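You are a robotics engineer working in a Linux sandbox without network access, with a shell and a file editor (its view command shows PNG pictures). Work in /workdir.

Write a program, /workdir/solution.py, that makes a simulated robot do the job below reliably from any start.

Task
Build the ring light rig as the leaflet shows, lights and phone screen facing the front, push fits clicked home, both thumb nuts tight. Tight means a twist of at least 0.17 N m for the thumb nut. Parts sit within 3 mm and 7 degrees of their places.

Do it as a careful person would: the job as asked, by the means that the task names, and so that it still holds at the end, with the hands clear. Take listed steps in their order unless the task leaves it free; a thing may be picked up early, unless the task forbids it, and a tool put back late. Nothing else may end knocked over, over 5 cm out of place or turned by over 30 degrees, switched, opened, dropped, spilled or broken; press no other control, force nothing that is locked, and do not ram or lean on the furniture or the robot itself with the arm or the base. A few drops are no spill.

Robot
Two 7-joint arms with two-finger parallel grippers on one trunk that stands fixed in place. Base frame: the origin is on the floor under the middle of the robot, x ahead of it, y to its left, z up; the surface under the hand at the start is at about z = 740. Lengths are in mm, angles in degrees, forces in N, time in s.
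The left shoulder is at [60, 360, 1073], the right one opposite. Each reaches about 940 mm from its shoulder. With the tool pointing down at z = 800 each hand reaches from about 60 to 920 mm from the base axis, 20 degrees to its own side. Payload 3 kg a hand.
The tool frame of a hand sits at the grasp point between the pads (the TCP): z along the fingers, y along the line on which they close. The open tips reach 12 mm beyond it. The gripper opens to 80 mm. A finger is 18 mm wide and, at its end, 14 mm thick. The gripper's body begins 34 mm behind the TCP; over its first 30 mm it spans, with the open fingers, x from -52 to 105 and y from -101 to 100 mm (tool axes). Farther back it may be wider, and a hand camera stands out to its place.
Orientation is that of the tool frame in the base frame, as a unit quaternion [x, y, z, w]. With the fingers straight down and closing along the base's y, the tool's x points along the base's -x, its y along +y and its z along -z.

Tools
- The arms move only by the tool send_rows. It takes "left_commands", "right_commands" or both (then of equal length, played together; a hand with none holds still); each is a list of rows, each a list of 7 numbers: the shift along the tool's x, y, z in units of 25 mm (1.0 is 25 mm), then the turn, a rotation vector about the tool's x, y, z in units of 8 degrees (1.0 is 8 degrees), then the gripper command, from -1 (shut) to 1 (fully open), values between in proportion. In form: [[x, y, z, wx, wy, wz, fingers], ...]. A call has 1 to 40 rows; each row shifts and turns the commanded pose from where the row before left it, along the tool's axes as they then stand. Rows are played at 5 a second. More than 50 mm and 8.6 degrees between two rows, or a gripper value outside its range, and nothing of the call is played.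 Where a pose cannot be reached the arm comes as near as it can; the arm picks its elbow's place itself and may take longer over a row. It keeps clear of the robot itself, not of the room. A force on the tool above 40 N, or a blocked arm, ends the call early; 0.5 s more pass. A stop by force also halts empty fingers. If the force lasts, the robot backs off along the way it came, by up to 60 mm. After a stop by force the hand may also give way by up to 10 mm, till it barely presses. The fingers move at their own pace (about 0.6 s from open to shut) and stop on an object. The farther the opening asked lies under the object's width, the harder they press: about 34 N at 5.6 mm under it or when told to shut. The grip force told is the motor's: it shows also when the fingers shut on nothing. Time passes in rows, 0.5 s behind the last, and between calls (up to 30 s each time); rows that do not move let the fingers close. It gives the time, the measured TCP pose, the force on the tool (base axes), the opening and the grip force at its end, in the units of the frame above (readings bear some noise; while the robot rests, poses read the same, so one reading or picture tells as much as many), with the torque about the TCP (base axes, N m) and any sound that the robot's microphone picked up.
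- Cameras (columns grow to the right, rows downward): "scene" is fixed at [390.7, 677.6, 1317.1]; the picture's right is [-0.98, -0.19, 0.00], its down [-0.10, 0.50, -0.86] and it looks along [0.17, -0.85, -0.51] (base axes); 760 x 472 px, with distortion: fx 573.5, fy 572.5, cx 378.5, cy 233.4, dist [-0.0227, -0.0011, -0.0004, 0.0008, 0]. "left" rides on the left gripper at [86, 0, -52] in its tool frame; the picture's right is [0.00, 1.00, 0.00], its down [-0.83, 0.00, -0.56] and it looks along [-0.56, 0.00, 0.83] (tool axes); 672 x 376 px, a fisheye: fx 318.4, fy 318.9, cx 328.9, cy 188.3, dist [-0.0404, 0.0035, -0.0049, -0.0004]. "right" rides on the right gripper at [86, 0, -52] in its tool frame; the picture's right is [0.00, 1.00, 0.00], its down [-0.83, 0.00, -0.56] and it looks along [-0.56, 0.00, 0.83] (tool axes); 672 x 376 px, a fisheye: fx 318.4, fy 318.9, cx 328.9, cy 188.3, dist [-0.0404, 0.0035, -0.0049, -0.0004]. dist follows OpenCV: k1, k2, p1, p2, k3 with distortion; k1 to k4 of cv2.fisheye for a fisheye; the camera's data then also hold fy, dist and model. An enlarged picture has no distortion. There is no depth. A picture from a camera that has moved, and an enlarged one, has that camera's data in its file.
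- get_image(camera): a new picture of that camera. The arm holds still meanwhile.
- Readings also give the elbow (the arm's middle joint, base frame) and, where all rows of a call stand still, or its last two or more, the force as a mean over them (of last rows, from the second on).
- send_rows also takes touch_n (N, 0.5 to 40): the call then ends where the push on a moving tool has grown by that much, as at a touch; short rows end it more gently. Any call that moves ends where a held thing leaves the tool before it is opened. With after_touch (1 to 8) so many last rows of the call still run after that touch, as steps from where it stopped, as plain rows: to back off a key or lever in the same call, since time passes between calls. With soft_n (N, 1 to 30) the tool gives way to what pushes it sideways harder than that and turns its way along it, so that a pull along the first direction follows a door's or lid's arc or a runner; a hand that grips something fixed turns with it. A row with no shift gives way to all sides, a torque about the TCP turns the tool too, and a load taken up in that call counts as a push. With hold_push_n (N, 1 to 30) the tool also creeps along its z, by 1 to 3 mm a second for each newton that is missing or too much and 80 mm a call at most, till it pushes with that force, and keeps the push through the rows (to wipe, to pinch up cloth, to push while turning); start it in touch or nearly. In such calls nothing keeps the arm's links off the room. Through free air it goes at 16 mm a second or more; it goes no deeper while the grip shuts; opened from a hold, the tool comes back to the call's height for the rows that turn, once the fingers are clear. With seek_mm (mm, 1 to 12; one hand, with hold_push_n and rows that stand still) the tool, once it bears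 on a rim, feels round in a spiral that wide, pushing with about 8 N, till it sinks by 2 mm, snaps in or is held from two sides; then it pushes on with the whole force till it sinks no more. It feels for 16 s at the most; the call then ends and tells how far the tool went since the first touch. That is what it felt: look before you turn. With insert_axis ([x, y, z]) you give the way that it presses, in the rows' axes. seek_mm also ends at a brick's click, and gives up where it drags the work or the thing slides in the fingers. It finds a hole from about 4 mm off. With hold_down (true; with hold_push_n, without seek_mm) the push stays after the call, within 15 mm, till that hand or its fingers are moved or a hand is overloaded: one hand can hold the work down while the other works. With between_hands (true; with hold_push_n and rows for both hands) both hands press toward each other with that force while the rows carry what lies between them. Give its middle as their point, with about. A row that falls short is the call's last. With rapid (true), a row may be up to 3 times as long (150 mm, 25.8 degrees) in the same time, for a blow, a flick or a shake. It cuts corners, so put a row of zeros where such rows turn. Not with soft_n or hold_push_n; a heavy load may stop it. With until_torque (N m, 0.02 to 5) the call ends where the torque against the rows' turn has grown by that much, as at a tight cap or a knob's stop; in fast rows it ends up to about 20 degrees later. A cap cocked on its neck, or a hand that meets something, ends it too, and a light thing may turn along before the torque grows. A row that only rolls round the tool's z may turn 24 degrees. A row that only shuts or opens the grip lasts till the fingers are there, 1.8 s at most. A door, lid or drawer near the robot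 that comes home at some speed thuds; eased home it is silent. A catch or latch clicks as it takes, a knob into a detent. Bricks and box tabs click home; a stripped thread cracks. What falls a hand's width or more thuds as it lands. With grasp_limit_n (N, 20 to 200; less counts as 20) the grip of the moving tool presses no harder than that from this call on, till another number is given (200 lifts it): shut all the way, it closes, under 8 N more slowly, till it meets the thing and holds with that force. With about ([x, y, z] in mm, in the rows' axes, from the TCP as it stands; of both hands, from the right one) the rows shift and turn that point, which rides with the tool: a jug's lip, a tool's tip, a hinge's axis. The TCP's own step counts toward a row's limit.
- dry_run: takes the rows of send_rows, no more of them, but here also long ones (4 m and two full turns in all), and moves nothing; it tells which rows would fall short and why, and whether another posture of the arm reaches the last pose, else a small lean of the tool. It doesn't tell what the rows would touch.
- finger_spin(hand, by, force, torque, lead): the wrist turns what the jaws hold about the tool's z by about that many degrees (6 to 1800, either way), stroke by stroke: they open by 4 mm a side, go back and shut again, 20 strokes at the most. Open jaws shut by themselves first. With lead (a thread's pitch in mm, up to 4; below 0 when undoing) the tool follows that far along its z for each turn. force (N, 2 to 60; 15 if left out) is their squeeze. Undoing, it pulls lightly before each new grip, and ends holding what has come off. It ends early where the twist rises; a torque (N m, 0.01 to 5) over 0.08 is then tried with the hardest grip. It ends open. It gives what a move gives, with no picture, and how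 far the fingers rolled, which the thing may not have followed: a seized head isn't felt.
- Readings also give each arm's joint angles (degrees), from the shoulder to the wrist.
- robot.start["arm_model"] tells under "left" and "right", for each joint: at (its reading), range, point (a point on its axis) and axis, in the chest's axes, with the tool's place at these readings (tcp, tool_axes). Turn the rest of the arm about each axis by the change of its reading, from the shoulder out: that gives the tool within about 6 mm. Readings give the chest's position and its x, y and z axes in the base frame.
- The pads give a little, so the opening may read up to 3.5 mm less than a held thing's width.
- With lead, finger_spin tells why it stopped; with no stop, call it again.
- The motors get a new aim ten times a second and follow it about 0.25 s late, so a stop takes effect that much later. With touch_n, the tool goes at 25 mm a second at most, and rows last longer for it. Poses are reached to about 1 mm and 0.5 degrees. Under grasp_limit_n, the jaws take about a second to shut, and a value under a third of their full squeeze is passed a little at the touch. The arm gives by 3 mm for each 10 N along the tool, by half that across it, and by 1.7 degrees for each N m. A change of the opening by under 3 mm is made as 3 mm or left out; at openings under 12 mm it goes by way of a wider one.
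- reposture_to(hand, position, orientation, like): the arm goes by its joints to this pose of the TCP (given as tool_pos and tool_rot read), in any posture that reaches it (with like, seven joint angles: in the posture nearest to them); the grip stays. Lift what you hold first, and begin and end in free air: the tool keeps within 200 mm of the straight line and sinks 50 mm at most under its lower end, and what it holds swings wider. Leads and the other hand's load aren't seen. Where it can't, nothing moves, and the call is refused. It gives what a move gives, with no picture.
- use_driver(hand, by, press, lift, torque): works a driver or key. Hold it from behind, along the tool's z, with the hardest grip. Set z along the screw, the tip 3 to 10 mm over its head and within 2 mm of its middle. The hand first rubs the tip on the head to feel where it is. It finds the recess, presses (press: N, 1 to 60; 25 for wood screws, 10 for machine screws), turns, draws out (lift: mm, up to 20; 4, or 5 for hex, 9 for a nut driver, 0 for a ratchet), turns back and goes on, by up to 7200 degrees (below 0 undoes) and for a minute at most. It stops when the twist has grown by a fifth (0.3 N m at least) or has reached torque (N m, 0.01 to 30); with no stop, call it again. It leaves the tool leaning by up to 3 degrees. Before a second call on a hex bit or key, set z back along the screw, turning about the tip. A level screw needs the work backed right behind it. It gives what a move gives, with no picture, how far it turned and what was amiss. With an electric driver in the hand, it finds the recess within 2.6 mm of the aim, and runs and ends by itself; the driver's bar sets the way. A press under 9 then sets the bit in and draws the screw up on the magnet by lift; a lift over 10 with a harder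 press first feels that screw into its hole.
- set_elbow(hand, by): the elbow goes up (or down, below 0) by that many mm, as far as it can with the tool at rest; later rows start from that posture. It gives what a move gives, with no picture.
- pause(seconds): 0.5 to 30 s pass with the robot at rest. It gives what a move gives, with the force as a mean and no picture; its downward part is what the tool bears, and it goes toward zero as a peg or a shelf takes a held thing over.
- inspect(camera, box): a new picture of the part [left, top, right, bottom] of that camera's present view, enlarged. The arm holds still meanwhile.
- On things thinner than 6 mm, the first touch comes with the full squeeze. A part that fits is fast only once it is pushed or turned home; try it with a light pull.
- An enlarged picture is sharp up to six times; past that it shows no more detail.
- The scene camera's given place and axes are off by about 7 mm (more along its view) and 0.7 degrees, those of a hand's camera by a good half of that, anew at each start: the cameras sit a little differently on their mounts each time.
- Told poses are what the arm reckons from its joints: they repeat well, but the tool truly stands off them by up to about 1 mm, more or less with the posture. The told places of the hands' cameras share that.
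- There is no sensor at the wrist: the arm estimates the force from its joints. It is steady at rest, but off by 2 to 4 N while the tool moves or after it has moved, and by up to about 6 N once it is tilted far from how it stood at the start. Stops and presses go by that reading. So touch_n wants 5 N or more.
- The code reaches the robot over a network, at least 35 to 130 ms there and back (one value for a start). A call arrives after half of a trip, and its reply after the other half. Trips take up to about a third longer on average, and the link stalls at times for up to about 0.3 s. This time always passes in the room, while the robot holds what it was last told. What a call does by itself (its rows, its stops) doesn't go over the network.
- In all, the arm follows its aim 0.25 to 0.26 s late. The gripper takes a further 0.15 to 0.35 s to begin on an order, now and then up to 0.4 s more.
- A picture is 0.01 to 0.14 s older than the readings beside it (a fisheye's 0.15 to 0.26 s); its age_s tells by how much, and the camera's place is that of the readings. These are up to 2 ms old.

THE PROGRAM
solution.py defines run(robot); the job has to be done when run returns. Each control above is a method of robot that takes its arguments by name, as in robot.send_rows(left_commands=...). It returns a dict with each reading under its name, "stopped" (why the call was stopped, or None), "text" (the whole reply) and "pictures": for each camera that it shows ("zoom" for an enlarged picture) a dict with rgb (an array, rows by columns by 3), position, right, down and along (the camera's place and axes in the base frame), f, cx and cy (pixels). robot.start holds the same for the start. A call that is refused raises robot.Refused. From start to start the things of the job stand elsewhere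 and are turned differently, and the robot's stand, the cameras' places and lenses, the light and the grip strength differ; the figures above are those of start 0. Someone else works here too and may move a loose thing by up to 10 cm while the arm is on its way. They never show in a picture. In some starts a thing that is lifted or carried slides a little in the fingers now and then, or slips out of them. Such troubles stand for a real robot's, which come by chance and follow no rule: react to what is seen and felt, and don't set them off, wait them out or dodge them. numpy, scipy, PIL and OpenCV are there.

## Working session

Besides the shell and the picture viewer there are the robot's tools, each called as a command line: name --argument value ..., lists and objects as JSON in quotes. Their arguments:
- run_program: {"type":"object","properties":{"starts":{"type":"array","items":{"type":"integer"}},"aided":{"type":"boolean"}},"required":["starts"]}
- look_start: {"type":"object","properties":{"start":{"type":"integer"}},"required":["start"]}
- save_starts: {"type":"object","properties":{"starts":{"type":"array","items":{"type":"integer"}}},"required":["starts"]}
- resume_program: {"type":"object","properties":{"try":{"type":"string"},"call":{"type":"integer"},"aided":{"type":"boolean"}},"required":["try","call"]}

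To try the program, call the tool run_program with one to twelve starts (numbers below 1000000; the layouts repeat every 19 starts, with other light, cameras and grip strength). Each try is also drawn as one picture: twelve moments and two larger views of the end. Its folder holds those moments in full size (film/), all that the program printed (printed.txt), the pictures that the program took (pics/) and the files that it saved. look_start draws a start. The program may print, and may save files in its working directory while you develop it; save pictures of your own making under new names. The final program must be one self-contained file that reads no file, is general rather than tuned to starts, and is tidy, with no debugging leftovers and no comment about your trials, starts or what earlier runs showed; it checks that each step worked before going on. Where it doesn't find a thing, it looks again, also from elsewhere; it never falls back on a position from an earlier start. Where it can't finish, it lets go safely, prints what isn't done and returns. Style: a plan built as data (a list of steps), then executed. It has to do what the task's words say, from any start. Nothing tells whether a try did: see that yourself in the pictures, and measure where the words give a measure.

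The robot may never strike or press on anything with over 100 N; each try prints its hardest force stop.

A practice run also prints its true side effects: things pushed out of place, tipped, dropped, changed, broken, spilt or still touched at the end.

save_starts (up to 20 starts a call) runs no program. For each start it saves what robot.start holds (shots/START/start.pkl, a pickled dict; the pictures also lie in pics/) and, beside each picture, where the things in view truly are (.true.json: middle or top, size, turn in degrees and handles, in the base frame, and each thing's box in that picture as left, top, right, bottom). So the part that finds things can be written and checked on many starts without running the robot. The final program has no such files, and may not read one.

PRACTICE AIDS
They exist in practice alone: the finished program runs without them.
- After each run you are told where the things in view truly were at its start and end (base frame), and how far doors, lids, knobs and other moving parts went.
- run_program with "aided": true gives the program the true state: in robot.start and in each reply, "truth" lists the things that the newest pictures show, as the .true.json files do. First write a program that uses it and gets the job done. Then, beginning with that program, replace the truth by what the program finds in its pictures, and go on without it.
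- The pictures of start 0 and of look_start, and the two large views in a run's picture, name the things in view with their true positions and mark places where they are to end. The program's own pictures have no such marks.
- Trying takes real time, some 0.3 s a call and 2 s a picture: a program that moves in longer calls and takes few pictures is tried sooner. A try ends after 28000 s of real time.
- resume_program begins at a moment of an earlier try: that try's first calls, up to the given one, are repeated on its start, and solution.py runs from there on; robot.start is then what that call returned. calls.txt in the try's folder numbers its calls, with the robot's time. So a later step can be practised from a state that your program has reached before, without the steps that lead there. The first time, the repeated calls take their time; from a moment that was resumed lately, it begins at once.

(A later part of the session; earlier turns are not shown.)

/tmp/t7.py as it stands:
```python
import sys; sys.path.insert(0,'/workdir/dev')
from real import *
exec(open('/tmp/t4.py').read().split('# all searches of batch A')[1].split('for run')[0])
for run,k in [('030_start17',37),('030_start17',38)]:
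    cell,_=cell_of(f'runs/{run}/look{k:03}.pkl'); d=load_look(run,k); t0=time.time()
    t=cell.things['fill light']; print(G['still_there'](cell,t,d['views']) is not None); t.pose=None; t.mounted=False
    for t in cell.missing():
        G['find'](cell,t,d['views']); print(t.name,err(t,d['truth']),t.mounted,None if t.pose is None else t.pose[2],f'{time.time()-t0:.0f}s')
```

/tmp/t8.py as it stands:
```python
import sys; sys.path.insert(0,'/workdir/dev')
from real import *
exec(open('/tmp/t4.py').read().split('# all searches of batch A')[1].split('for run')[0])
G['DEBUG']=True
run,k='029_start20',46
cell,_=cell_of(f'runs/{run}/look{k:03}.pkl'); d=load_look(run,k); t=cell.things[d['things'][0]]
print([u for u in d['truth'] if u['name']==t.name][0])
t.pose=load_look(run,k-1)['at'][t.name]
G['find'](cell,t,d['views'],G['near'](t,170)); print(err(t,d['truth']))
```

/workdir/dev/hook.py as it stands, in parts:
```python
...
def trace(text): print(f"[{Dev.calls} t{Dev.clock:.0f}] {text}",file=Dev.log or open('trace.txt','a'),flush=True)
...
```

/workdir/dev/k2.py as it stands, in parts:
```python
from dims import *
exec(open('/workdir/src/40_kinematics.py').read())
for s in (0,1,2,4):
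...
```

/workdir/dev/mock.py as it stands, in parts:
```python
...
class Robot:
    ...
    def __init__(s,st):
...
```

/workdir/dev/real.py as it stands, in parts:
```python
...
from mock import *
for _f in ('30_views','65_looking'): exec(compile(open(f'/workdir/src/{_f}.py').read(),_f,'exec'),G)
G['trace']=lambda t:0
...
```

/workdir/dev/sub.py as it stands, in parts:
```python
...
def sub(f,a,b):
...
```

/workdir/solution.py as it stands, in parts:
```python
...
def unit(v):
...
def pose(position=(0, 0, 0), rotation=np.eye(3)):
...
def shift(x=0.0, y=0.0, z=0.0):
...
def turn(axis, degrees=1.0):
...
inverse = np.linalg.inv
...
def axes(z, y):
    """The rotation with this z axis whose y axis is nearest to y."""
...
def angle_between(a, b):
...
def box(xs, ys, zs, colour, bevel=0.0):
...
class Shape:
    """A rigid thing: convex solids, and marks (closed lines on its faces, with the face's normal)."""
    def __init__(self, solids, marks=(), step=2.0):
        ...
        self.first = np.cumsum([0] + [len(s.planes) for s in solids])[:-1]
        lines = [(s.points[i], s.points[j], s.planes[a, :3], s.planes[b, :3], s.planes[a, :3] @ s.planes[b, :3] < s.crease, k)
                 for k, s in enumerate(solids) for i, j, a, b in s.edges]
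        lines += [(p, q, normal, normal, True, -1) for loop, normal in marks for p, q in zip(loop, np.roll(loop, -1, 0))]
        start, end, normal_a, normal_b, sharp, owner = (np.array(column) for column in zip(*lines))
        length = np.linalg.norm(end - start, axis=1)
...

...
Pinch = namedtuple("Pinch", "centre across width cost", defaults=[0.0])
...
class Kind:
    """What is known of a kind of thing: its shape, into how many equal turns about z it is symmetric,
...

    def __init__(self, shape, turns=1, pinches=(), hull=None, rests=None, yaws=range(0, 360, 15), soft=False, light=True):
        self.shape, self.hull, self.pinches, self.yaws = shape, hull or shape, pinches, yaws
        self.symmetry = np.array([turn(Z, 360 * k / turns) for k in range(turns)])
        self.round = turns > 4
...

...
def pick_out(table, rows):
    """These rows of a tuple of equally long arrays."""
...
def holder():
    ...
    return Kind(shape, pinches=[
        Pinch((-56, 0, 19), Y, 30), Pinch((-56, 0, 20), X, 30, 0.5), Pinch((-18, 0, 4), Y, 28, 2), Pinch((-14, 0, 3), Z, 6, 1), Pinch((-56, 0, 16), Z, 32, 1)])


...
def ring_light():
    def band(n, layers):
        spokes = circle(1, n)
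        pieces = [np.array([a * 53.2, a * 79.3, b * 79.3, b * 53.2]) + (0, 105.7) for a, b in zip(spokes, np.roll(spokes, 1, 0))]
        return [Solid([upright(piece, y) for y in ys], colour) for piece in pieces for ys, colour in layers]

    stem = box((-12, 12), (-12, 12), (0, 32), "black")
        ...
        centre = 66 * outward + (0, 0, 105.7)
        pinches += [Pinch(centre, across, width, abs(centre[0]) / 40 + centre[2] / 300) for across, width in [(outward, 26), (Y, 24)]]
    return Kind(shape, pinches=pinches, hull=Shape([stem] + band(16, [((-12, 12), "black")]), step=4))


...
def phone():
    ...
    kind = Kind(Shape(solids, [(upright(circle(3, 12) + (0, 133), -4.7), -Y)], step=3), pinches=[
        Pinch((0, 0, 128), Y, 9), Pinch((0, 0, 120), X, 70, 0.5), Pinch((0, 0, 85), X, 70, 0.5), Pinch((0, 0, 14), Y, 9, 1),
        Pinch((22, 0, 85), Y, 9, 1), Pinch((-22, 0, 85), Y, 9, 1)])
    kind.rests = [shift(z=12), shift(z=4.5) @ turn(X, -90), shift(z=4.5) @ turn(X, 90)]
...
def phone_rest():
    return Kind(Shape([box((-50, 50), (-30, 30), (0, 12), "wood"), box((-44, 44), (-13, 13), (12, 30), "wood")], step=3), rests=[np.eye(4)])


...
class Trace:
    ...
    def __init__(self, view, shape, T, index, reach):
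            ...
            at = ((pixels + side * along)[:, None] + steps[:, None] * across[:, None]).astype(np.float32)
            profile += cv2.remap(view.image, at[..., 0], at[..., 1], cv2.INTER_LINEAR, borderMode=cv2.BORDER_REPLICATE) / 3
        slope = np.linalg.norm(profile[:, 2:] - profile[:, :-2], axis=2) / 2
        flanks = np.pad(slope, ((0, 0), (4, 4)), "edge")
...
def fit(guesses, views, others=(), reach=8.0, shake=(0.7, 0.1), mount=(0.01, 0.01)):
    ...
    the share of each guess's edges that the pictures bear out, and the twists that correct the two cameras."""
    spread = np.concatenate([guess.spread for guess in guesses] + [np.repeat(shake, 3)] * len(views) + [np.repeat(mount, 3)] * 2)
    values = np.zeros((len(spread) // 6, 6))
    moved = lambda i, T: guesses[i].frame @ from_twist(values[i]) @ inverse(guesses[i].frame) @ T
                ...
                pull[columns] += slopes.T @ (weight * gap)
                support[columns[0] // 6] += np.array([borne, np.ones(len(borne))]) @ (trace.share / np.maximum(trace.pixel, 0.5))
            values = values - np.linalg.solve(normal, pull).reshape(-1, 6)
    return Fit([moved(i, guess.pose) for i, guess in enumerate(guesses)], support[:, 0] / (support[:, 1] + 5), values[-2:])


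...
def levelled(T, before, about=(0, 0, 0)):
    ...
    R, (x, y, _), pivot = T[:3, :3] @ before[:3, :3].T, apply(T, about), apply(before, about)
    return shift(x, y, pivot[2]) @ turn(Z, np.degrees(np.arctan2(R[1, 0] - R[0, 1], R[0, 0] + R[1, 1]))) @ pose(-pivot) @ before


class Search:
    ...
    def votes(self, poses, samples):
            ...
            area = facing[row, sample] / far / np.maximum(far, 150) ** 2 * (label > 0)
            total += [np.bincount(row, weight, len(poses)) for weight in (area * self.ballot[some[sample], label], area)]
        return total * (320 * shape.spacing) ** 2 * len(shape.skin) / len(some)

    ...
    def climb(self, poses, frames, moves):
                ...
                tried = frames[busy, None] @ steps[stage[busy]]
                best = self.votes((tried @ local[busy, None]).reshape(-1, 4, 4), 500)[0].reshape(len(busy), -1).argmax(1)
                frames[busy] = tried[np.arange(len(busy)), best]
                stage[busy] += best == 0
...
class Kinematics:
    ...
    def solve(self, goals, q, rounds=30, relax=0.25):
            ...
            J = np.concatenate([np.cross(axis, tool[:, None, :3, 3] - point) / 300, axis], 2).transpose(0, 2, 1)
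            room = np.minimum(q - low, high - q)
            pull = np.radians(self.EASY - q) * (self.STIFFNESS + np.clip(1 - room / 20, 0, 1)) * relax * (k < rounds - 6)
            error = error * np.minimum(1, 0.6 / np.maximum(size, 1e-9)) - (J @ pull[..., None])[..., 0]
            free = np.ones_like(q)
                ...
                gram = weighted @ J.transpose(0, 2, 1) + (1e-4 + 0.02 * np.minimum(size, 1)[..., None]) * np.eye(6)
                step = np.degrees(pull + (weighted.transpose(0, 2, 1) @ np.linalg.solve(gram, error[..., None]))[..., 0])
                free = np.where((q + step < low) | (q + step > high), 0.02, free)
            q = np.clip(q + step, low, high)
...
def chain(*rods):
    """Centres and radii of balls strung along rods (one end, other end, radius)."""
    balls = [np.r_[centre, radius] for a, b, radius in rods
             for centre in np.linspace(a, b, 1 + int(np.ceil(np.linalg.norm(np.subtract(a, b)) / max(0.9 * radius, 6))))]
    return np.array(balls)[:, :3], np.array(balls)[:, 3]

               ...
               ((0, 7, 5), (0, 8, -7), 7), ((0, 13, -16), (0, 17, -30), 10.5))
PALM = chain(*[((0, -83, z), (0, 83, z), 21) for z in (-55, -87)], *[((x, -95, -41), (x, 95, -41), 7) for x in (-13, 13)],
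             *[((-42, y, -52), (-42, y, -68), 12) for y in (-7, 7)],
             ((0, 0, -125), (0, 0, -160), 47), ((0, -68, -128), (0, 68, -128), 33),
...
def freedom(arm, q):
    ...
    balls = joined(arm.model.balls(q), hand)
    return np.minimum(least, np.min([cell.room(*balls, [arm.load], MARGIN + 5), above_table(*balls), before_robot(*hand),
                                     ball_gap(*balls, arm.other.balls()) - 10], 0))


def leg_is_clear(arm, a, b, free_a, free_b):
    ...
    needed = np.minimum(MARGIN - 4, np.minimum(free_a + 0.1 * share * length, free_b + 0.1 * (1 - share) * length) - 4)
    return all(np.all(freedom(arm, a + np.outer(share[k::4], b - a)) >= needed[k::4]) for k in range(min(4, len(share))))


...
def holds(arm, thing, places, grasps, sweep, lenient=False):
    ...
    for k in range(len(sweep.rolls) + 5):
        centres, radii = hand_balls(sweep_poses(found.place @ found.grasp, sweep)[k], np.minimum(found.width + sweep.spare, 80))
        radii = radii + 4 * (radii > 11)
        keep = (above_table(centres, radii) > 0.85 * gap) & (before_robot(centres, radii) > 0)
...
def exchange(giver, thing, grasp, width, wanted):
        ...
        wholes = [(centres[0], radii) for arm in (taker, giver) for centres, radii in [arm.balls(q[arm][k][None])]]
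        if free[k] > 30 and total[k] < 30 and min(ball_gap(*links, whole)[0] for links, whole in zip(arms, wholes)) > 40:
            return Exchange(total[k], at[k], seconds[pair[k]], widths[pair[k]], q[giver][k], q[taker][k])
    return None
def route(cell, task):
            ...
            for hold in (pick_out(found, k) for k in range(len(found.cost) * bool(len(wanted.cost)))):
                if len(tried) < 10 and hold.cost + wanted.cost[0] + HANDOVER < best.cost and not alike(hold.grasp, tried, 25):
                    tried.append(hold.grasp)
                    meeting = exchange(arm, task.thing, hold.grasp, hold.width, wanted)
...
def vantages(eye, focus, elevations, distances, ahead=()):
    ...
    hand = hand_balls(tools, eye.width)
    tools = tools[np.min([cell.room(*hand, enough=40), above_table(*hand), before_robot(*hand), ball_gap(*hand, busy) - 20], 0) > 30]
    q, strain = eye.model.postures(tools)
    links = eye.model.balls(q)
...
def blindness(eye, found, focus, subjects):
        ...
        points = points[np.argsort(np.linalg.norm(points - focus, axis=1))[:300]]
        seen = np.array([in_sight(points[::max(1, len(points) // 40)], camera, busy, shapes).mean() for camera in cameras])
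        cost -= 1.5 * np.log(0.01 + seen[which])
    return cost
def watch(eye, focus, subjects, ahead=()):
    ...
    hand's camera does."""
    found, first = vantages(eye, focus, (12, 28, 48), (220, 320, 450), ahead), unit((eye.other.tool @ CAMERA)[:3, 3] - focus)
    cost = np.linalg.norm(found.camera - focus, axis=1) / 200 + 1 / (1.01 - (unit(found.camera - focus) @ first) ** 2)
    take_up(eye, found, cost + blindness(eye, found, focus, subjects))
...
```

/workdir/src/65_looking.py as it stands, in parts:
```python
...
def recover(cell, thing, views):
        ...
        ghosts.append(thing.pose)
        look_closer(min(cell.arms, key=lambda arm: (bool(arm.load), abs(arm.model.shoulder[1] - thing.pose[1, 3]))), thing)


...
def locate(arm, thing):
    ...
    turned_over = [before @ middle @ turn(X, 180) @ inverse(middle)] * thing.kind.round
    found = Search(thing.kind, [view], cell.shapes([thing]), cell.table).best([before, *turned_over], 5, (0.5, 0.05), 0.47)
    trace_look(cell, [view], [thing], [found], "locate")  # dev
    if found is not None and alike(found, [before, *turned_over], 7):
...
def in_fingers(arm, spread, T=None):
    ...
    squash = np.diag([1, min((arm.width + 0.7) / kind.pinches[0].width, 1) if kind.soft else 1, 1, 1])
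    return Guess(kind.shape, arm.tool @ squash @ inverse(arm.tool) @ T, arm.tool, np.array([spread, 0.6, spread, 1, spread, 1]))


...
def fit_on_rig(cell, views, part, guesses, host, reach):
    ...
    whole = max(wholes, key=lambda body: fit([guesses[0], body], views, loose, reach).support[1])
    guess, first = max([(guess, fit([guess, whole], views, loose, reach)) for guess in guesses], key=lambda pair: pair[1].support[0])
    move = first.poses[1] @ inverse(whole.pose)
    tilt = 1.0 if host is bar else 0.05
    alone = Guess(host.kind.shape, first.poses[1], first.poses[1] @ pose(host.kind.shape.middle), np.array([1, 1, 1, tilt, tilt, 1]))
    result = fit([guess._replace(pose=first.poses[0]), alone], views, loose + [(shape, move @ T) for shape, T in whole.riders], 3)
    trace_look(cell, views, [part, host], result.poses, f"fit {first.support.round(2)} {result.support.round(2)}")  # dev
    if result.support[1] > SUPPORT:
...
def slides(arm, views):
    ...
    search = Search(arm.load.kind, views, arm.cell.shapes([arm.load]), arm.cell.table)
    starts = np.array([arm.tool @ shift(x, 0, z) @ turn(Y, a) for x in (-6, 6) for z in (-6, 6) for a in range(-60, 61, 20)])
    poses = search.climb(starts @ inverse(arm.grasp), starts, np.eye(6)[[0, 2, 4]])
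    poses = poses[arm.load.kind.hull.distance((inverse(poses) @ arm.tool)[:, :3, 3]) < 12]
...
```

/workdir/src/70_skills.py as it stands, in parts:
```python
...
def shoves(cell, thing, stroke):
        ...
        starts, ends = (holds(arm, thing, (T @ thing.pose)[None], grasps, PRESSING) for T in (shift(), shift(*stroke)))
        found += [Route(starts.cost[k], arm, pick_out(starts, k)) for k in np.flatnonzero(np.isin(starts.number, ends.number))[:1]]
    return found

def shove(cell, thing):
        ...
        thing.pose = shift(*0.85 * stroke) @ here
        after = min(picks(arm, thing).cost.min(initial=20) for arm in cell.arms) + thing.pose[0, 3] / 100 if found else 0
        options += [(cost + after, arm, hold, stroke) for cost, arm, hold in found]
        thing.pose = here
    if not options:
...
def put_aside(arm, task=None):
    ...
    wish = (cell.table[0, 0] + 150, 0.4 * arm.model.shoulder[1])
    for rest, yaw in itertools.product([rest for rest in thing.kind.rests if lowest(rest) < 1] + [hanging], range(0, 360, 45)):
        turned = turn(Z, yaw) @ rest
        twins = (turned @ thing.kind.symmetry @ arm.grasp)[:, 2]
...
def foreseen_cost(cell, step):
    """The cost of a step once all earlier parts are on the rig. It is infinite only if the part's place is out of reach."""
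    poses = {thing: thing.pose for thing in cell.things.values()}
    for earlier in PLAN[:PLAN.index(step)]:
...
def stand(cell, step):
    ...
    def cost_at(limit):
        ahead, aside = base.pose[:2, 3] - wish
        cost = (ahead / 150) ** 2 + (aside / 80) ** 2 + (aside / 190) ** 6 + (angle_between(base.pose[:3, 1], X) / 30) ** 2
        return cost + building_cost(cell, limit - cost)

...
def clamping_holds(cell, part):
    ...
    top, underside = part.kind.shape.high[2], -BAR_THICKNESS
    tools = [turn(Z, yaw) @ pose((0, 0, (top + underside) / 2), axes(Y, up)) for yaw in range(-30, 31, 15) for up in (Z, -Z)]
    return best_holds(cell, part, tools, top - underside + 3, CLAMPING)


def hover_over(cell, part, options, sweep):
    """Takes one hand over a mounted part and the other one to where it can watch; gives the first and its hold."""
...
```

```bash
cd /workdir && cat > /tmp/ed.py <<'EOF'
from sub import *
def S(f,a,b): sub('src/'+f+'.py',a,b)
S('10_geometry','''        lines = [(s.points[i], s.points[j], s.planes[a, :3], s.planes[b, :3], s.planes[a, :3] @ s.planes[b, :3] < s.crease, k)
                 for k, s in enumerate(solids) for i, j, a, b in s.edges]
        lines += [(p, q, normal, normal, True, -1) for loop, normal in marks for p, q in zip(loop, np.roll(loop, -1, 0))]
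''','''        lines = [(s.points[i], s.points[j], a, b, a @ b < s.crease, k)
                 for k, s in enumerate(solids) for i, j, *faces in s.edges for a, b in [s.planes[faces, :3]]]
        lines += [(p, q, normal, normal, True, -1)
                  for loop, normal in marks for p, q in zip(loop, np.roll(loop, -1, 0))]
''')
S('20_parts','''    def __init__(self, shape, turns=1, pinches=(), hull=None, rests=None, yaws=range(0, 360, 15), soft=False, light=True):
''','''    def __init__(self, shape, turns=1, pinches=(), hull=None, rests=None, yaws=range(0, 360, 15),
                 soft=False, light=True):
''')
S('20_parts','''Pinch((-18, 0, 4), Y, 28, 2), Pinch((-14, 0, 3), Z, 6, 1)''','''Pinch((-18, 0, 4), Y, 28, 2),
        Pinch((-14, 0, 3), Z, 6, 1)''')
S('20_parts','''        pieces = [np.array([a * 53.2, a * 79.3, b * 79.3, b * 53.2]) + (0, 105.7) for a, b in zip(spokes, np.roll(spokes, 1, 0))]
''','''        pieces = [np.array([a * 53.2, a * 79.3, b * 79.3, b * 53.2]) + (0, 105.7)
                  for a, b in zip(spokes, np.roll(spokes, 1, 0))]
''')
S('20_parts','''        pinches += [Pinch(centre, across, width, abs(centre[0]) / 40 + centre[2] / 300) for across, width in [(outward, 26), (Y, 24)]]
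''','''        cost = abs(centre[0]) / 40 + centre[2] / 300
        pinches += [Pinch(centre, outward, 26, cost), Pinch(centre, Y, 24, cost)]
''')
S('20_parts','''Pinch((0, 0, 85), X, 70, 0.5), Pinch((0, 0, 14), Y, 9, 1),
        Pinch((22''','''Pinch((0, 0, 85), X, 70, 0.5),
        Pinch((0, 0, 14), Y, 9, 1), Pinch((22''')
S('20_parts','''    return Kind(Shape([box((-50, 50), (-30, 30), (0, 12), "wood"), box((-44, 44), (-13, 13), (12, 30), "wood")], step=3), rests=[np.eye(4)])
''','''    solids = [box((-50, 50), (-30, 30), (0, 12), "wood"), box((-44, 44), (-13, 13), (12, 30), "wood")]
    return Kind(Shape(solids, step=3), rests=[np.eye(4)])
''')
S('30_views','''            profile += cv2.remap(view.image, at[..., 0], at[..., 1], cv2.INTER_LINEAR, borderMode=cv2.BORDER_REPLICATE) / 3
''','''            profile += cv2.remap(view.image, at, None, cv2.INTER_LINEAR, borderMode=cv2.BORDER_REPLICATE) / 3
''')
S('30_views','''    spread = np.concatenate([guess.spread for guess in guesses] + [np.repeat(shake, 3)] * len(views) + [np.repeat(mount, 3)] * 2)
''','''    cameras = [np.repeat(shake, 3)] * len(views) + [np.repeat(mount, 3)] * 2
    spread = np.concatenate([guess.spread for guess in guesses] + cameras)
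''')
S('30_views','''                support[columns[0] // 6] += np.array([borne, np.ones(len(borne))]) @ (trace.share / np.maximum(trace.pixel, 0.5))
''','''                length = trace.share / np.maximum(trace.pixel, 0.5)
                support[columns[0] // 6] += borne @ length, length.sum()
''')
S('30_views','''    return Fit([moved(i, guess.pose) for i, guess in enumerate(guesses)], support[:, 0] / (support[:, 1] + 5), values[-2:])
''','''    poses = [moved(i, guess.pose) for i, guess in enumerate(guesses)]
    return Fit(poses, support[:, 0] / (support[:, 1] + 5), values[-2:])
''')
S('35_finding','''    return shift(x, y, pivot[2]) @ turn(Z, np.degrees(np.arctan2(R[1, 0] - R[0, 1], R[0, 0] + R[1, 1]))) @ pose(-pivot) @ before
''','''    yaw = np.degrees(np.arctan2(R[1, 0] - R[0, 1], R[0, 0] + R[1, 1]))
    return shift(x, y, pivot[2]) @ turn(Z, yaw) @ pose(-pivot) @ before
''')
S('35_finding','''            total += [np.bincount(row, weight, len(poses)) for weight in (area * self.ballot[some[sample], label], area)]
''','''            vote = area * self.ballot[some[sample], label]
            total += np.bincount(row, vote, len(poses)), np.bincount(row, area, len(poses))
''')
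S('35_finding','''                best = self.votes((tried @ local[busy, None]).reshape(-1, 4, 4), 500)[0].reshape(len(busy), -1).argmax(1)
''','''                votes = self.votes((tried @ local[busy, None]).reshape(-1, 4, 4), 500)[0]
                best = votes.reshape(len(busy), -1).argmax(1)
''')
S('40_kinematics','''            room = np.minimum(q - low, high - q)
            pull = np.radians(self.EASY - q) * (self.STIFFNESS + np.clip(1 - room / 20, 0, 1)) * relax * (k < rounds - 6)
''','''            stiffness = self.STIFFNESS + np.clip(1 - np.minimum(q - low, high - q) / 20, 0, 1)
            pull = np.radians(self.EASY - q) * stiffness * relax * (k < rounds - 6)
''')
S('40_kinematics','''                step = np.degrees(pull + (weighted.transpose(0, 2, 1) @ np.linalg.solve(gram, error[..., None]))[..., 0])
''','''                toward = weighted.transpose(0, 2, 1) @ np.linalg.solve(gram, error[..., None])
                step = np.degrees(pull + toward[..., 0])
''')
S('40_kinematics','''    balls = [np.r_[centre, radius] for a, b, radius in rods
             for centre in np.linspace(a, b, 1 + int(np.ceil(np.linalg.norm(np.subtract(a, b)) / max(0.9 * radius, 6))))]
''','''    balls = []
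    for a, b, radius in rods:
        count = 1 + int(np.ceil(np.linalg.norm(np.subtract(a, b)) / max(0.9 * radius, 6)))
        balls += [np.r_[centre, radius] for centre in np.linspace(a, b, count)]
''')
S('40_kinematics','''for z in (-55, -87)], *[((x''','''for z in (-55, -87)],
             *[((x''')
S('60_planning','''    return np.minimum(least, np.min([cell.room(*balls, [arm.load], MARGIN + 5), above_table(*balls), before_robot(*hand),
                                     ball_gap(*balls, arm.other.balls()) - 10], 0))
''','''    gaps = [cell.room(*balls, [arm.load], MARGIN + 5), above_table(*balls), before_robot(*hand),
            ball_gap(*balls, arm.other.balls()) - 10]
    return np.minimum(least, np.min(gaps, 0))
''')
S('60_planning','''    return all(np.all(freedom(arm, a + np.outer(share[k::4], b - a)) >= needed[k::4]) for k in range(min(4, len(share))))
''','''    q = a + np.outer(share, b - a)
    return all(np.all(freedom(arm, q[k::4]) >= needed[k::4]) for k in range(min(4, len(q))))
''')
S('60_planning','''        centres, radii = hand_balls(sweep_poses(found.place @ found.grasp, sweep)[k], np.minimum(found.width + sweep.spare, 80))
''','''        swept = sweep_poses(found.place @ found.grasp, sweep)[k]
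        centres, radii = hand_balls(swept, np.minimum(found.width + sweep.spare, 80))
''')
S('60_planning','''        if free[k] > 30 and total[k] < 30 and min(ball_gap(*links, whole)[0] for links, whole in zip(arms, wholes)) > 40:
''','''        between = min(ball_gap(*links, whole)[0] for links, whole in zip(arms, wholes))
        if free[k] > 30 and total[k] < 30 and between > 40:
''')
S('60_planning','''                if len(tried) < 10 and hold.cost + wanted.cost[0] + HANDOVER < best.cost and not alike(hold.grasp, tried, 25):
''','''                promising = hold.cost + wanted.cost[0] + HANDOVER < best.cost
                if promising and len(tried) < 10 and not alike(hold.grasp, tried, 25):
''')
S('60_planning','''    tools = tools[np.min([cell.room(*hand, enough=40), above_table(*hand), before_robot(*hand), ball_gap(*hand, busy) - 20], 0) > 30]
''','''    gaps = [cell.room(*hand, enough=40), above_table(*hand), before_robot(*hand), ball_gap(*hand, busy) - 20]
    tools = tools[np.min(gaps, 0) > 30]
''')
S('60_planning','''        seen = np.array([in_sight(points[::max(1, len(points) // 40)], camera, busy, shapes).mean() for camera in cameras])
''','''        points = points[::max(1, len(points) // 40)]
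        seen = np.array([in_sight(points, camera, busy, shapes).mean() for camera in cameras])
''')
S('60_planning','''    found, first = vantages(eye, focus, (12, 28, 48), (220, 320, 450), ahead), unit((eye.other.tool @ CAMERA)[:3, 3] - focus)
''','''    found = vantages(eye, focus, (12, 28, 48), (220, 320, 450), ahead)
    first = unit((eye.other.tool @ CAMERA)[:3, 3] - focus)
''')
S('65_looking','''        look_closer(min(cell.arms, key=lambda arm: (bool(arm.load), abs(arm.model.shoulder[1] - thing.pose[1, 3]))), thing)
''','''        eye = min(cell.arms, key=lambda arm: (bool(arm.load), abs(arm.model.shoulder[1] - thing.pose[1, 3])))
        look_closer(eye, thing)
''')
S('65_looking','''    found = Search(thing.kind, [view], cell.shapes([thing]), cell.table).best([before, *turned_over], 5, (0.5, 0.05), 0.47)
''','''    search = Search(thing.kind, [view], cell.shapes([thing]), cell.table)
    found = search.best([before, *turned_over], 5, (0.5, 0.05), 0.47)
''')
S('65_looking','''    return Guess(kind.shape, arm.tool @ squash @ inverse(arm.tool) @ T, arm.tool, np.array([spread, 0.6, spread, 1, spread, 1]))
''','''    squashed = arm.tool @ squash @ inverse(arm.tool) @ T
    return Guess(kind.shape, squashed, arm.tool, np.array([spread, 0.6, spread, 1, spread, 1]))
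''')
S('65_looking','''    guess, first = max([(guess, fit([guess, whole], views, loose, reach)) for guess in guesses], key=lambda pair: pair[1].support[0])
''','''    fits = [(guess, fit([guess, whole], views, loose, reach)) for guess in guesses]
    guess, first = max(fits, key=lambda pair: pair[1].support[0])
''')
S('65_looking','''    alone = Guess(host.kind.shape, first.poses[1], first.poses[1] @ pose(host.kind.shape.middle), np.array([1, 1, 1, tilt, tilt, 1]))
    result = fit([guess._replace(pose=first.poses[0]), alone], views, loose + [(shape, move @ T) for shape, T in whole.riders], 3)
''','''    middle = first.poses[1] @ pose(host.kind.shape.middle)
    alone = Guess(host.kind.shape, first.poses[1], middle, np.array([1, 1, 1, tilt, tilt, 1]))
    riders = [(shape, move @ T) for shape, T in whole.riders]
    result = fit([guess._replace(pose=first.poses[0]), alone], views, loose + riders, 3)
''')
S('65_looking','''    starts = np.array([arm.tool @ shift(x, 0, z) @ turn(Y, a) for x in (-6, 6) for z in (-6, 6) for a in range(-60, 61, 20)])
''','''    starts = np.array([arm.tool @ shift(x, 0, z) @ turn(Y, angle)
                       for x in (-6, 6) for z in (-6, 6) for angle in range(-60, 61, 20)])
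''')
S('70_skills','''        found += [Route(starts.cost[k], arm, pick_out(starts, k)) for k in np.flatnonzero(np.isin(starts.number, ends.number))[:1]]
''','''        both = np.flatnonzero(np.isin(starts.number, ends.number))
        found += [Route(starts.cost[k], arm, pick_out(starts, k)) for k in both[:1]]
''')
S('70_skills','''        after = min(picks(arm, thing).cost.min(initial=20) for arm in cell.arms) + thing.pose[0, 3] / 100 if found else 0
        options += [(cost + after, arm, hold, stroke) for cost, arm, hold in found]
''','''        if found:
            after = min(picks(arm, thing).cost.min(initial=20) for arm in cell.arms) + thing.pose[0, 3] / 100
            options += [(cost + after, arm, hold, stroke) for cost, arm, hold in found]
''')
S('70_skills','''    for rest, yaw in itertools.product([rest for rest in thing.kind.rests if lowest(rest) < 1] + [hanging], range(0, 360, 45)):
''','''    rests = [rest for rest in thing.kind.rests if lowest(rest) < 1] + [hanging]
    for rest, yaw in itertools.product(rests, range(0, 360, 45)):
''')
S('70_skills','''    """The cost of a step once all earlier parts are on the rig. It is infinite only if the part's place is out of reach."""
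''','''    """The cost of a step once all earlier parts are on the rig; infinite only if the part's place is out of reach."""
''')
S('70_skills','''        cost = (ahead / 150) ** 2 + (aside / 80) ** 2 + (aside / 190) ** 6 + (angle_between(base.pose[:3, 1], X) / 30) ** 2
''','''        turned = angle_between(base.pose[:3, 1], X)
        cost = (ahead / 150) ** 2 + (aside / 80) ** 2 + (aside / 190) ** 6 + (turned / 30) ** 2
''')
S('70_skills','''    tools = [turn(Z, yaw) @ pose((0, 0, (top + underside) / 2), axes(Y, up)) for yaw in range(-30, 31, 15) for up in (Z, -Z)]
''','''    tools = [turn(Z, yaw) @ pose((0, 0, (top + underside) / 2), axes(Y, up))
             for yaw in range(-30, 31, 15) for up in (Z, -Z)]
''')
S('70_skills','def hover_over(cell, part, options, sweep):','def hover_over(part, options, sweep):')
s=open('/workdir/src/70_skills.py').read(); s=s.replace('hover_over(cell, ','hover_over('); open('/workdir/src/70_skills.py','w').write(s)
EOF
PYTHONPATH=dev python3 /tmp/ed.py; python3 dev/build.py final; python3 dev/lint.py | tail -1; awk 'length>120{print FNR": "$0}' solution.py
export OMP_NUM_THREADS=1 OPENBLAS_NUM_THREADS=1; (timeout 550 python3 dev/mock.py 0  2>&1 | cut -c1-400 | tail -8) & timeout 500 python3 /tmp/t7.py 2>&1 | tail; python3 /tmp/t8.py | cut -c1-200 | head -3; wait; grep -n "^def \|^class " src/65_looking.py src/70_skills.py | cut -d: -f3 | cut -d'(' -f1 | sed 's/def //' | tr '\n' ' '
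```

```text
2460 lines
long 0 blank3 0 dev ['trace('] end 'is built.")\n'
False
fill light [1] False [  0.    -1.    -0.02 754.13] 8s
second thumb nut [133, 4] False [  0.    -1.     0.   875.24] 12s
False
fill light [0] False [  0.    -1.    -0.02 754.13] 12s
second thumb nut [133, 4] False [  0.    -1.     0.   875.24] 19s
{'name': 'ring light', 'centre': [682.0, -646.0, 752.0], 'size': [157.0, 24.0, 184.0], 'yaw': -92.0, 'tilt': 90, 'foot_top_z': [740.0, 764.0]}
    [ 684.65 -649.79  752.  ] [ 0. -1.  0.] -69 26648 0.60 0.81 17087
    [ 684.18 -648.08  752.  ] [ 0. -1.  0.] -77 26459 0.59 0.81 17149
== 0 r 0.0 <base to 660,-200> r 1.5 <phone  to 480,-470> r 0.0 r 1.4 r 0.8 r 0.0 r 1.0 r 1.0 r 3.9 l 3.8 r 4.3 r 3.8 r 0.6 | calls 286 repostures 96 clock 708 cpu 123 base [ 660. -200. -120.]
look_from calibrate close_looks step_of seats on_top find look_closer recover near explore still_there look_around around locate in_fingers unsquashed both_look cube move_rig find_rig fit_on_rig slides measure close_in fingertips_at shoves shove pick hand_over bring let_go lay_down put_aside task_of foreseen_cost building_cost rearrange empty_hands stand make_room offset steer line_up push seek lower insert height_on_host best_holds spinning_holds pressing_holds clamping_holds hover_over press clamp secure set_on push_on slip_on clamp_on ease_on spin start_on screw_on tighten clear_hands withdraw 
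```

```bash
cd /workdir && python3 dev/build.py dev && rm -rf /tmp/src_D && cp -r src /tmp/src_D && df -h /workdir | tail -1
```

```text
2571 lines
/dev/vda        252G  5.9G   76G   8% /
```

run_program --starts '[29,32,33,34,35,47]' --aided true

```text
start 29: the program ran to its end; ended at 1453 s after 684 calls; force stops 0; side effects: none; picture: runs/031_start29/film.png
truly, at the start (base frame, mm): weighted base middle [677.0, -278.0, 761.0], turned -90.0 degrees; cross bar middle [799.0, 16.0, 756.0], turned -81.0 degrees; microphone holder middle [620.0, -94.0, 756.0], turned 50.0 degrees; fill light middle [534.0, 22.0, 766.0], turned -65.0 degrees; pink phone middle [717.0, -441.0, 823.0], turned -82.0 degrees; square column middle [535.0, -501.0, 802.0], turned -105.0 degrees; thumb nut middle [560.0, -278.0, 748.0], turned 145.0 degrees; thumb nut middle [509.0, -351.0, 748.0], turned -68.0 degrees; microphone middle [827.0, -316.0, 751.0], turned 87.0 degrees; foam windshield middle [584.0, 131.0, 758.0], turned -138.0 degrees; ring light middle [653.0, -662.0, 752.0], turned -71.0 degrees; phone cradle middle [625.0, -439.0, 753.0], turned 99.0 degrees; phone rest middle [717.0, -441.0, 755.0], turned -82.0 degrees
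truly, at the end (base frame, mm): weighted base middle [701.0, -263.0, 761.0], turned -120.0 degrees; cross bar middle [689.0, -256.0, 865.0], turned -120.0 degrees; microphone holder middle [758.0, -182.0, 878.0], turned -119.0 degrees; fill light middle [658.0, -359.0, 888.0], turned -120.0 degrees; pink phone middle [663.0, -243.0, 959.0], turned -120.0 degrees; square column middle [710.0, -268.0, 822.0], turned -30.0 degrees; thumb nut middle [675.0, -329.0, 876.0], turned 165.0 degrees; thumb nut middle [744.0, -207.0, 876.0], turned -73.0 degrees; microphone middle [770.0, -160.0, 904.0], turned 124.0 degrees; foam windshield middle [770.0, -160.0, 936.0], turned 151.0 degrees; ring light middle [710.0, -268.0, 955.0], turned -120.0 degrees; phone cradle middle [664.0, -242.0, 889.0], turned 60.0 degrees
column: the base cannot be made out
The rig is built.

start 32: the program ran to its end; ended at 1383 s after 660 calls; force stops 0; side effects: none; picture: runs/031_start32/film.png
truly, at the start (base frame, mm): weighted base middle [679.0, -259.0, 761.0], turned -104.0 degrees; cross bar middle [721.0, 33.0, 756.0], turned -89.0 degrees; microphone holder middle [502.0, -326.0, 756.0], turned 19.0 degrees; fill light middle [467.0, 86.0, 766.0], turned 56.0 degrees; pink phone middle [689.0, -446.0, 823.0], turned -57.0 degrees; square column middle [495.0, -425.0, 802.0], turned -65.0 degrees; thumb nut middle [498.0, -230.0, 748.0], turned -23.0 degrees; thumb nut middle [499.0, -174.0, 748.0], turned 20.0 degrees; microphone middle [502.0, -38.0, 751.0], turned 79.0 degrees; foam windshield middle [611.0, -91.0, 758.0], turned 167.0 degrees; ring light middle [667.0, -602.0, 752.0], turned -93.0 degrees; phone cradle middle [490.0, -583.0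, 753.0], turned -50.0 degrees; phone rest middle [689.0, -446.0, 755.0], turned -57.0 degrees
truly, at the end (base frame, mm): weighted base middle [679.0, -259.0, 761.0], turned -104.0 degrees; cross bar middle [665.0, -256.0, 865.0], turned -104.0 degrees; microphone holder middle [713.0, -166.0, 878.0], turned -104.0 degrees; fill light middle [663.0, -363.0, 888.0], turned -105.0 degrees; pink phone middle [637.0, -249.0, 959.0], turned -105.0 degrees; square column middle [688.0, -262.0, 822.0], turned -14.0 degrees; thumb nut middle [671.0, -330.0, 876.0], turned 2.0 degrees; thumb nut middle [705.0, -194.0, 876.0], turned 42.0 degrees; microphone middle [719.0, -142.0, 904.0], turned 106.0 degrees; foam windshield middle [718.0, -141.0, 936.0], turned 78.0 degrees; ring light middle [688.0, -262.0, 955.0], turned -105.0 degrees; phone cradle middle [638.0, -249.0, 889.0], turned 75.0 degrees
second thumb nut: the second thumb nut does not sit in the fingers as planned
The rig is built.

start 33: the program ran to its end; ended at 1420 s after 672 calls; force stops 0; side effects: none; picture: runs/031_start33/film.png
truly, at the start (base frame, mm): weighted base middle [554.0, -403.0, 761.0], turned -91.0 degrees; cross bar middle [672.0, -41.0, 756.0], turned 81.0 degrees; microphone holder middle [455.0, -48.0, 756.0], turned 61.0 degrees; fill light middle [466.0, 52.0, 766.0], turned -153.0 degrees; pink phone middle [755.0, -318.0, 823.0], turned -117.0 degrees; square column middle [445.0, -467.0, 802.0], turned -115.0 degrees; thumb nut middle [405.0, -202.0, 748.0], turned 34.0 degrees; thumb nut middle [415.0, -295.0, 748.0], turned 59.0 degrees; microphone middle [366.0, -11.0, 751.0], turned -129.0 degrees; foam windshield middle [522.0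, -215.0, 758.0], turned 171.0 degrees; ring light middle [690.0, -596.0, 752.0], turned -88.0 degrees; phone cradle middle [436.0, -572.0, 753.0], turned -98.0 degrees; phone rest middle [755.0, -318.0, 755.0], turned -117.0 degrees; leaflet middle [942.0, -265.0, 873.0], turned -91.0 degrees
truly, at the end (base frame, mm): weighted base middle [610.0, -310.0, 761.0], turned -120.0 degrees; cross bar middle [597.0, -303.0, 865.0], turned -120.0 degrees; microphone holder middle [669.0, -230.0, 878.0], turned -120.0 degrees; fill light middle [566.0, -406.0, 888.0], turned -120.0 degrees; pink phone middle [572.0, -289.0, 959.0], turned -117.0 degrees; square column middle [618.0, -315.0, 822.0], turned -120.0 degrees; thumb nut middle [653.0, -255.0, 876.0], turned 6.0 degrees; thumb nut middle [583.0, -376.0, 876.0], turned 88.0 degrees; microphone middle [681.0, -208.0, 904.0], turned -91.0 degrees; foam windshield middle [681.0, -208.0, 936.0], turned 96.0 degrees; ring light middle [618.0, -315.0, 955.0], turned -121.0 degrees; phone cradle middle [573.0, -289.0, 889.0], turned 63.0 degrees
The rig is built.

start 34: the program ran to its end; ended at 1558 s after 695 calls; force stops 0; side effects: none; picture: runs/031_start34/film.png
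truly, at the start (base frame, mm): weighted base middle [817.0, -116.0, 761.0], turned 97.0 degrees; cross bar middle [845.0, 158.0, 756.0], turned -95.0 degrees; microphone holder middle [625.0, -34.0, 756.0], turned -104.0 degrees; fill light middle [550.0, 66.0, 766.0], turned 76.0 degrees; pink phone middle [792.0, -337.0, 823.0], turned -66.0 degrees; square column middle [703.0, -369.0, 802.0], turned -92.0 degrees; thumb nut middle [565.0, -24.0, 748.0], turned 162.0 degrees; thumb nut middle [623.0, -271.0, 748.0], turned -145.0 degrees; microphone middle [653.0, -138.0, 751.0], turned 53.0 degrees; foam windshield middle [619.0, 171.0, 758.0], turned 42.0 degrees; ring light middle [795.0, -499.0, 752.0], turned -97.0 degrees; phone cradle middle [571.0, -359.0, 753.0], turned -109.0 degrees; phone rest middle [792.0, -337.0, 755.0], turned -66.0 degrees
truly, at the end (base frame, mm): weighted base middle [740.0, 4.0, 761.0], turned -91.0 degrees; cross bar middle [725.0, 4.0, 865.0], turned -91.0 degrees; microphone holder middle [750.0, 103.0, 878.0], turned -91.0 degrees; fill light middle [748.0, -100.0, 888.0], turned -91.0 degrees; pink phone middle [696.0, 5.0, 959.0], turned -91.0 degrees; square column middle [750.0, 4.0, 822.0], turned -91.0 degrees; thumb nut middle [750.0, 74.0, 876.0], turned -140.0 degrees; thumb nut middle [748.0, -66.0, 876.0], turned -85.0 degrees; microphone middle [750.0, 128.0, 904.0], turned -172.0 degrees; foam windshield middle [750.0, 128.0, 936.0], turned 144.0 degrees; ring light middle [750.0, 4.0, 955.0], turned -91.0 degrees; phone cradle middle [697.0, 5.0, 889.0], turned 89.0 degrees
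cross bar: the cross bar slipped out of the fingers
The rig is built.

start 35: the program ran to its end; ended at 1357 s after 632 calls; force stops 0; side effects: none; picture: runs/031_start35/film.png
truly, at the start (base frame, mm): weighted base middle [754.0, -78.0, 761.0], turned -84.0 degrees; cross bar middle [872.0, 196.0, 756.0], turned -106.0 degrees; microphone holder middle [720.0, 196.0, 756.0], turned -171.0 degrees; fill light middle [554.0, 107.0, 766.0], turned -87.0 degrees; pink phone middle [710.0, -310.0, 823.0], turned -91.0 degrees; square column middle [493.0, -178.0, 802.0], turned -120.0 degrees; thumb nut middle [640.0, -57.0, 748.0], turned -29.0 degrees; thumb nut middle [557.0, -114.0, 748.0], turned -130.0 degrees; microphone middle [561.0, -20.0, 751.0], turned 156.0 degrees; foam windshield middle [626.0, 130.0, 758.0], turned 168.0 degrees; ring light middle [755.0, -501.0, 752.0], turned -72.0 degrees; phone cradle middle [598.0, -242.0, 753.0], turned 173.0 degrees; phone rest middle [710.0, -310.0, 755.0], turned -91.0 degrees
truly, at the end (base frame, mm): weighted base middle [771.0, -125.0, 761.0], turned -105.0 degrees; cross bar middle [757.0, -122.0, 865.0], turned -104.0 degrees; microphone holder middle [805.0, -32.0, 878.0], turned -104.0 degrees; fill light middle [754.0, -229.0, 888.0], turned -105.0 degrees; pink phone middle [728.0, -115.0, 959.0], turned -104.0 degrees; square column middle [781.0, -128.0, 822.0], turned -105.0 degrees; thumb nut middle [763.0, -196.0, 876.0], turned -102.0 degrees; thumb nut middle [798.0, -60.0, 876.0], turned -152.0 degrees; microphone middle [811.0, -8.0, 904.0], turned 135.0 degrees; foam windshield middle [810.0, -7.0, 936.0], turned 152.0 degrees; ring light middle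 [780.0, -128.0, 955.0], turned -105.0 degrees; phone cradle middle [730.0, -115.0, 889.0], turned 76.0 degrees
The rig is built.

start 47: the program ran to its end; ended at 1442 s after 655 calls; force stops 0; side effects: none; picture: runs/031_start47/film.png
truly, at the start (base frame, mm): weighted base middle [721.0, -195.0, 761.0], turned 142.0 degrees; cross bar middle [863.0, 164.0, 756.0], turned 127.0 degrees; microphone holder middle [492.0, 65.0, 756.0], turned 173.0 degrees; fill light middle [515.0, 178.0, 766.0], turned -92.0 degrees; pink phone middle [741.0, -390.0, 823.0], turned -87.0 degrees; square column middle [485.0, -366.0, 802.0], turned -118.0 degrees; thumb nut middle [517.0, -179.0, 748.0], turned -55.0 degrees; thumb nut middle [554.0, -239.0, 748.0], turned -24.0 degrees; microphone middle [661.0, -23.0, 751.0], turned -119.0 degrees; foam windshield middle [574.0, 224.0, 758.0], turned 115.0 degrees; ring light middle [659.0, -554.0, 752.0], turned -95.0 degrees; phone cradle middle [632.0, -400.0, 753.0], turned 105.0 degrees; phone rest middle [741.0, -390.0, 755.0], turned -87.0 degrees
truly, at the end (base frame, mm): weighted base middle [751.0, -115.0, 761.0], turned -120.0 degrees; cross bar middle [739.0, -108.0, 865.0], turned -120.0 degrees; microphone holder middle [810.0, -34.0, 878.0], turned -120.0 degrees; fill light middle [707.0, -210.0, 888.0], turned -120.0 degrees; pink phone middle [714.0, -93.0, 959.0], turned -120.0 degrees; square column middle [760.0, -120.0, 822.0], turned -120.0 degrees; thumb nut middle [724.0, -180.0, 876.0], turned -26.0 degrees; thumb nut middle [795.0, -59.0, 876.0], turned -24.0 degrees; microphone middle [822.0, -13.0, 904.0], turned 150.0 degrees; foam windshield middle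 [822.0, -12.0, 936.0], turned 155.0 degrees; ring light middle [760.0, -120.0, 955.0], turned -120.0 degrees; phone cradle middle [715.0, -94.0, 889.0], turned 60.0 degrees
The rig is built.
```

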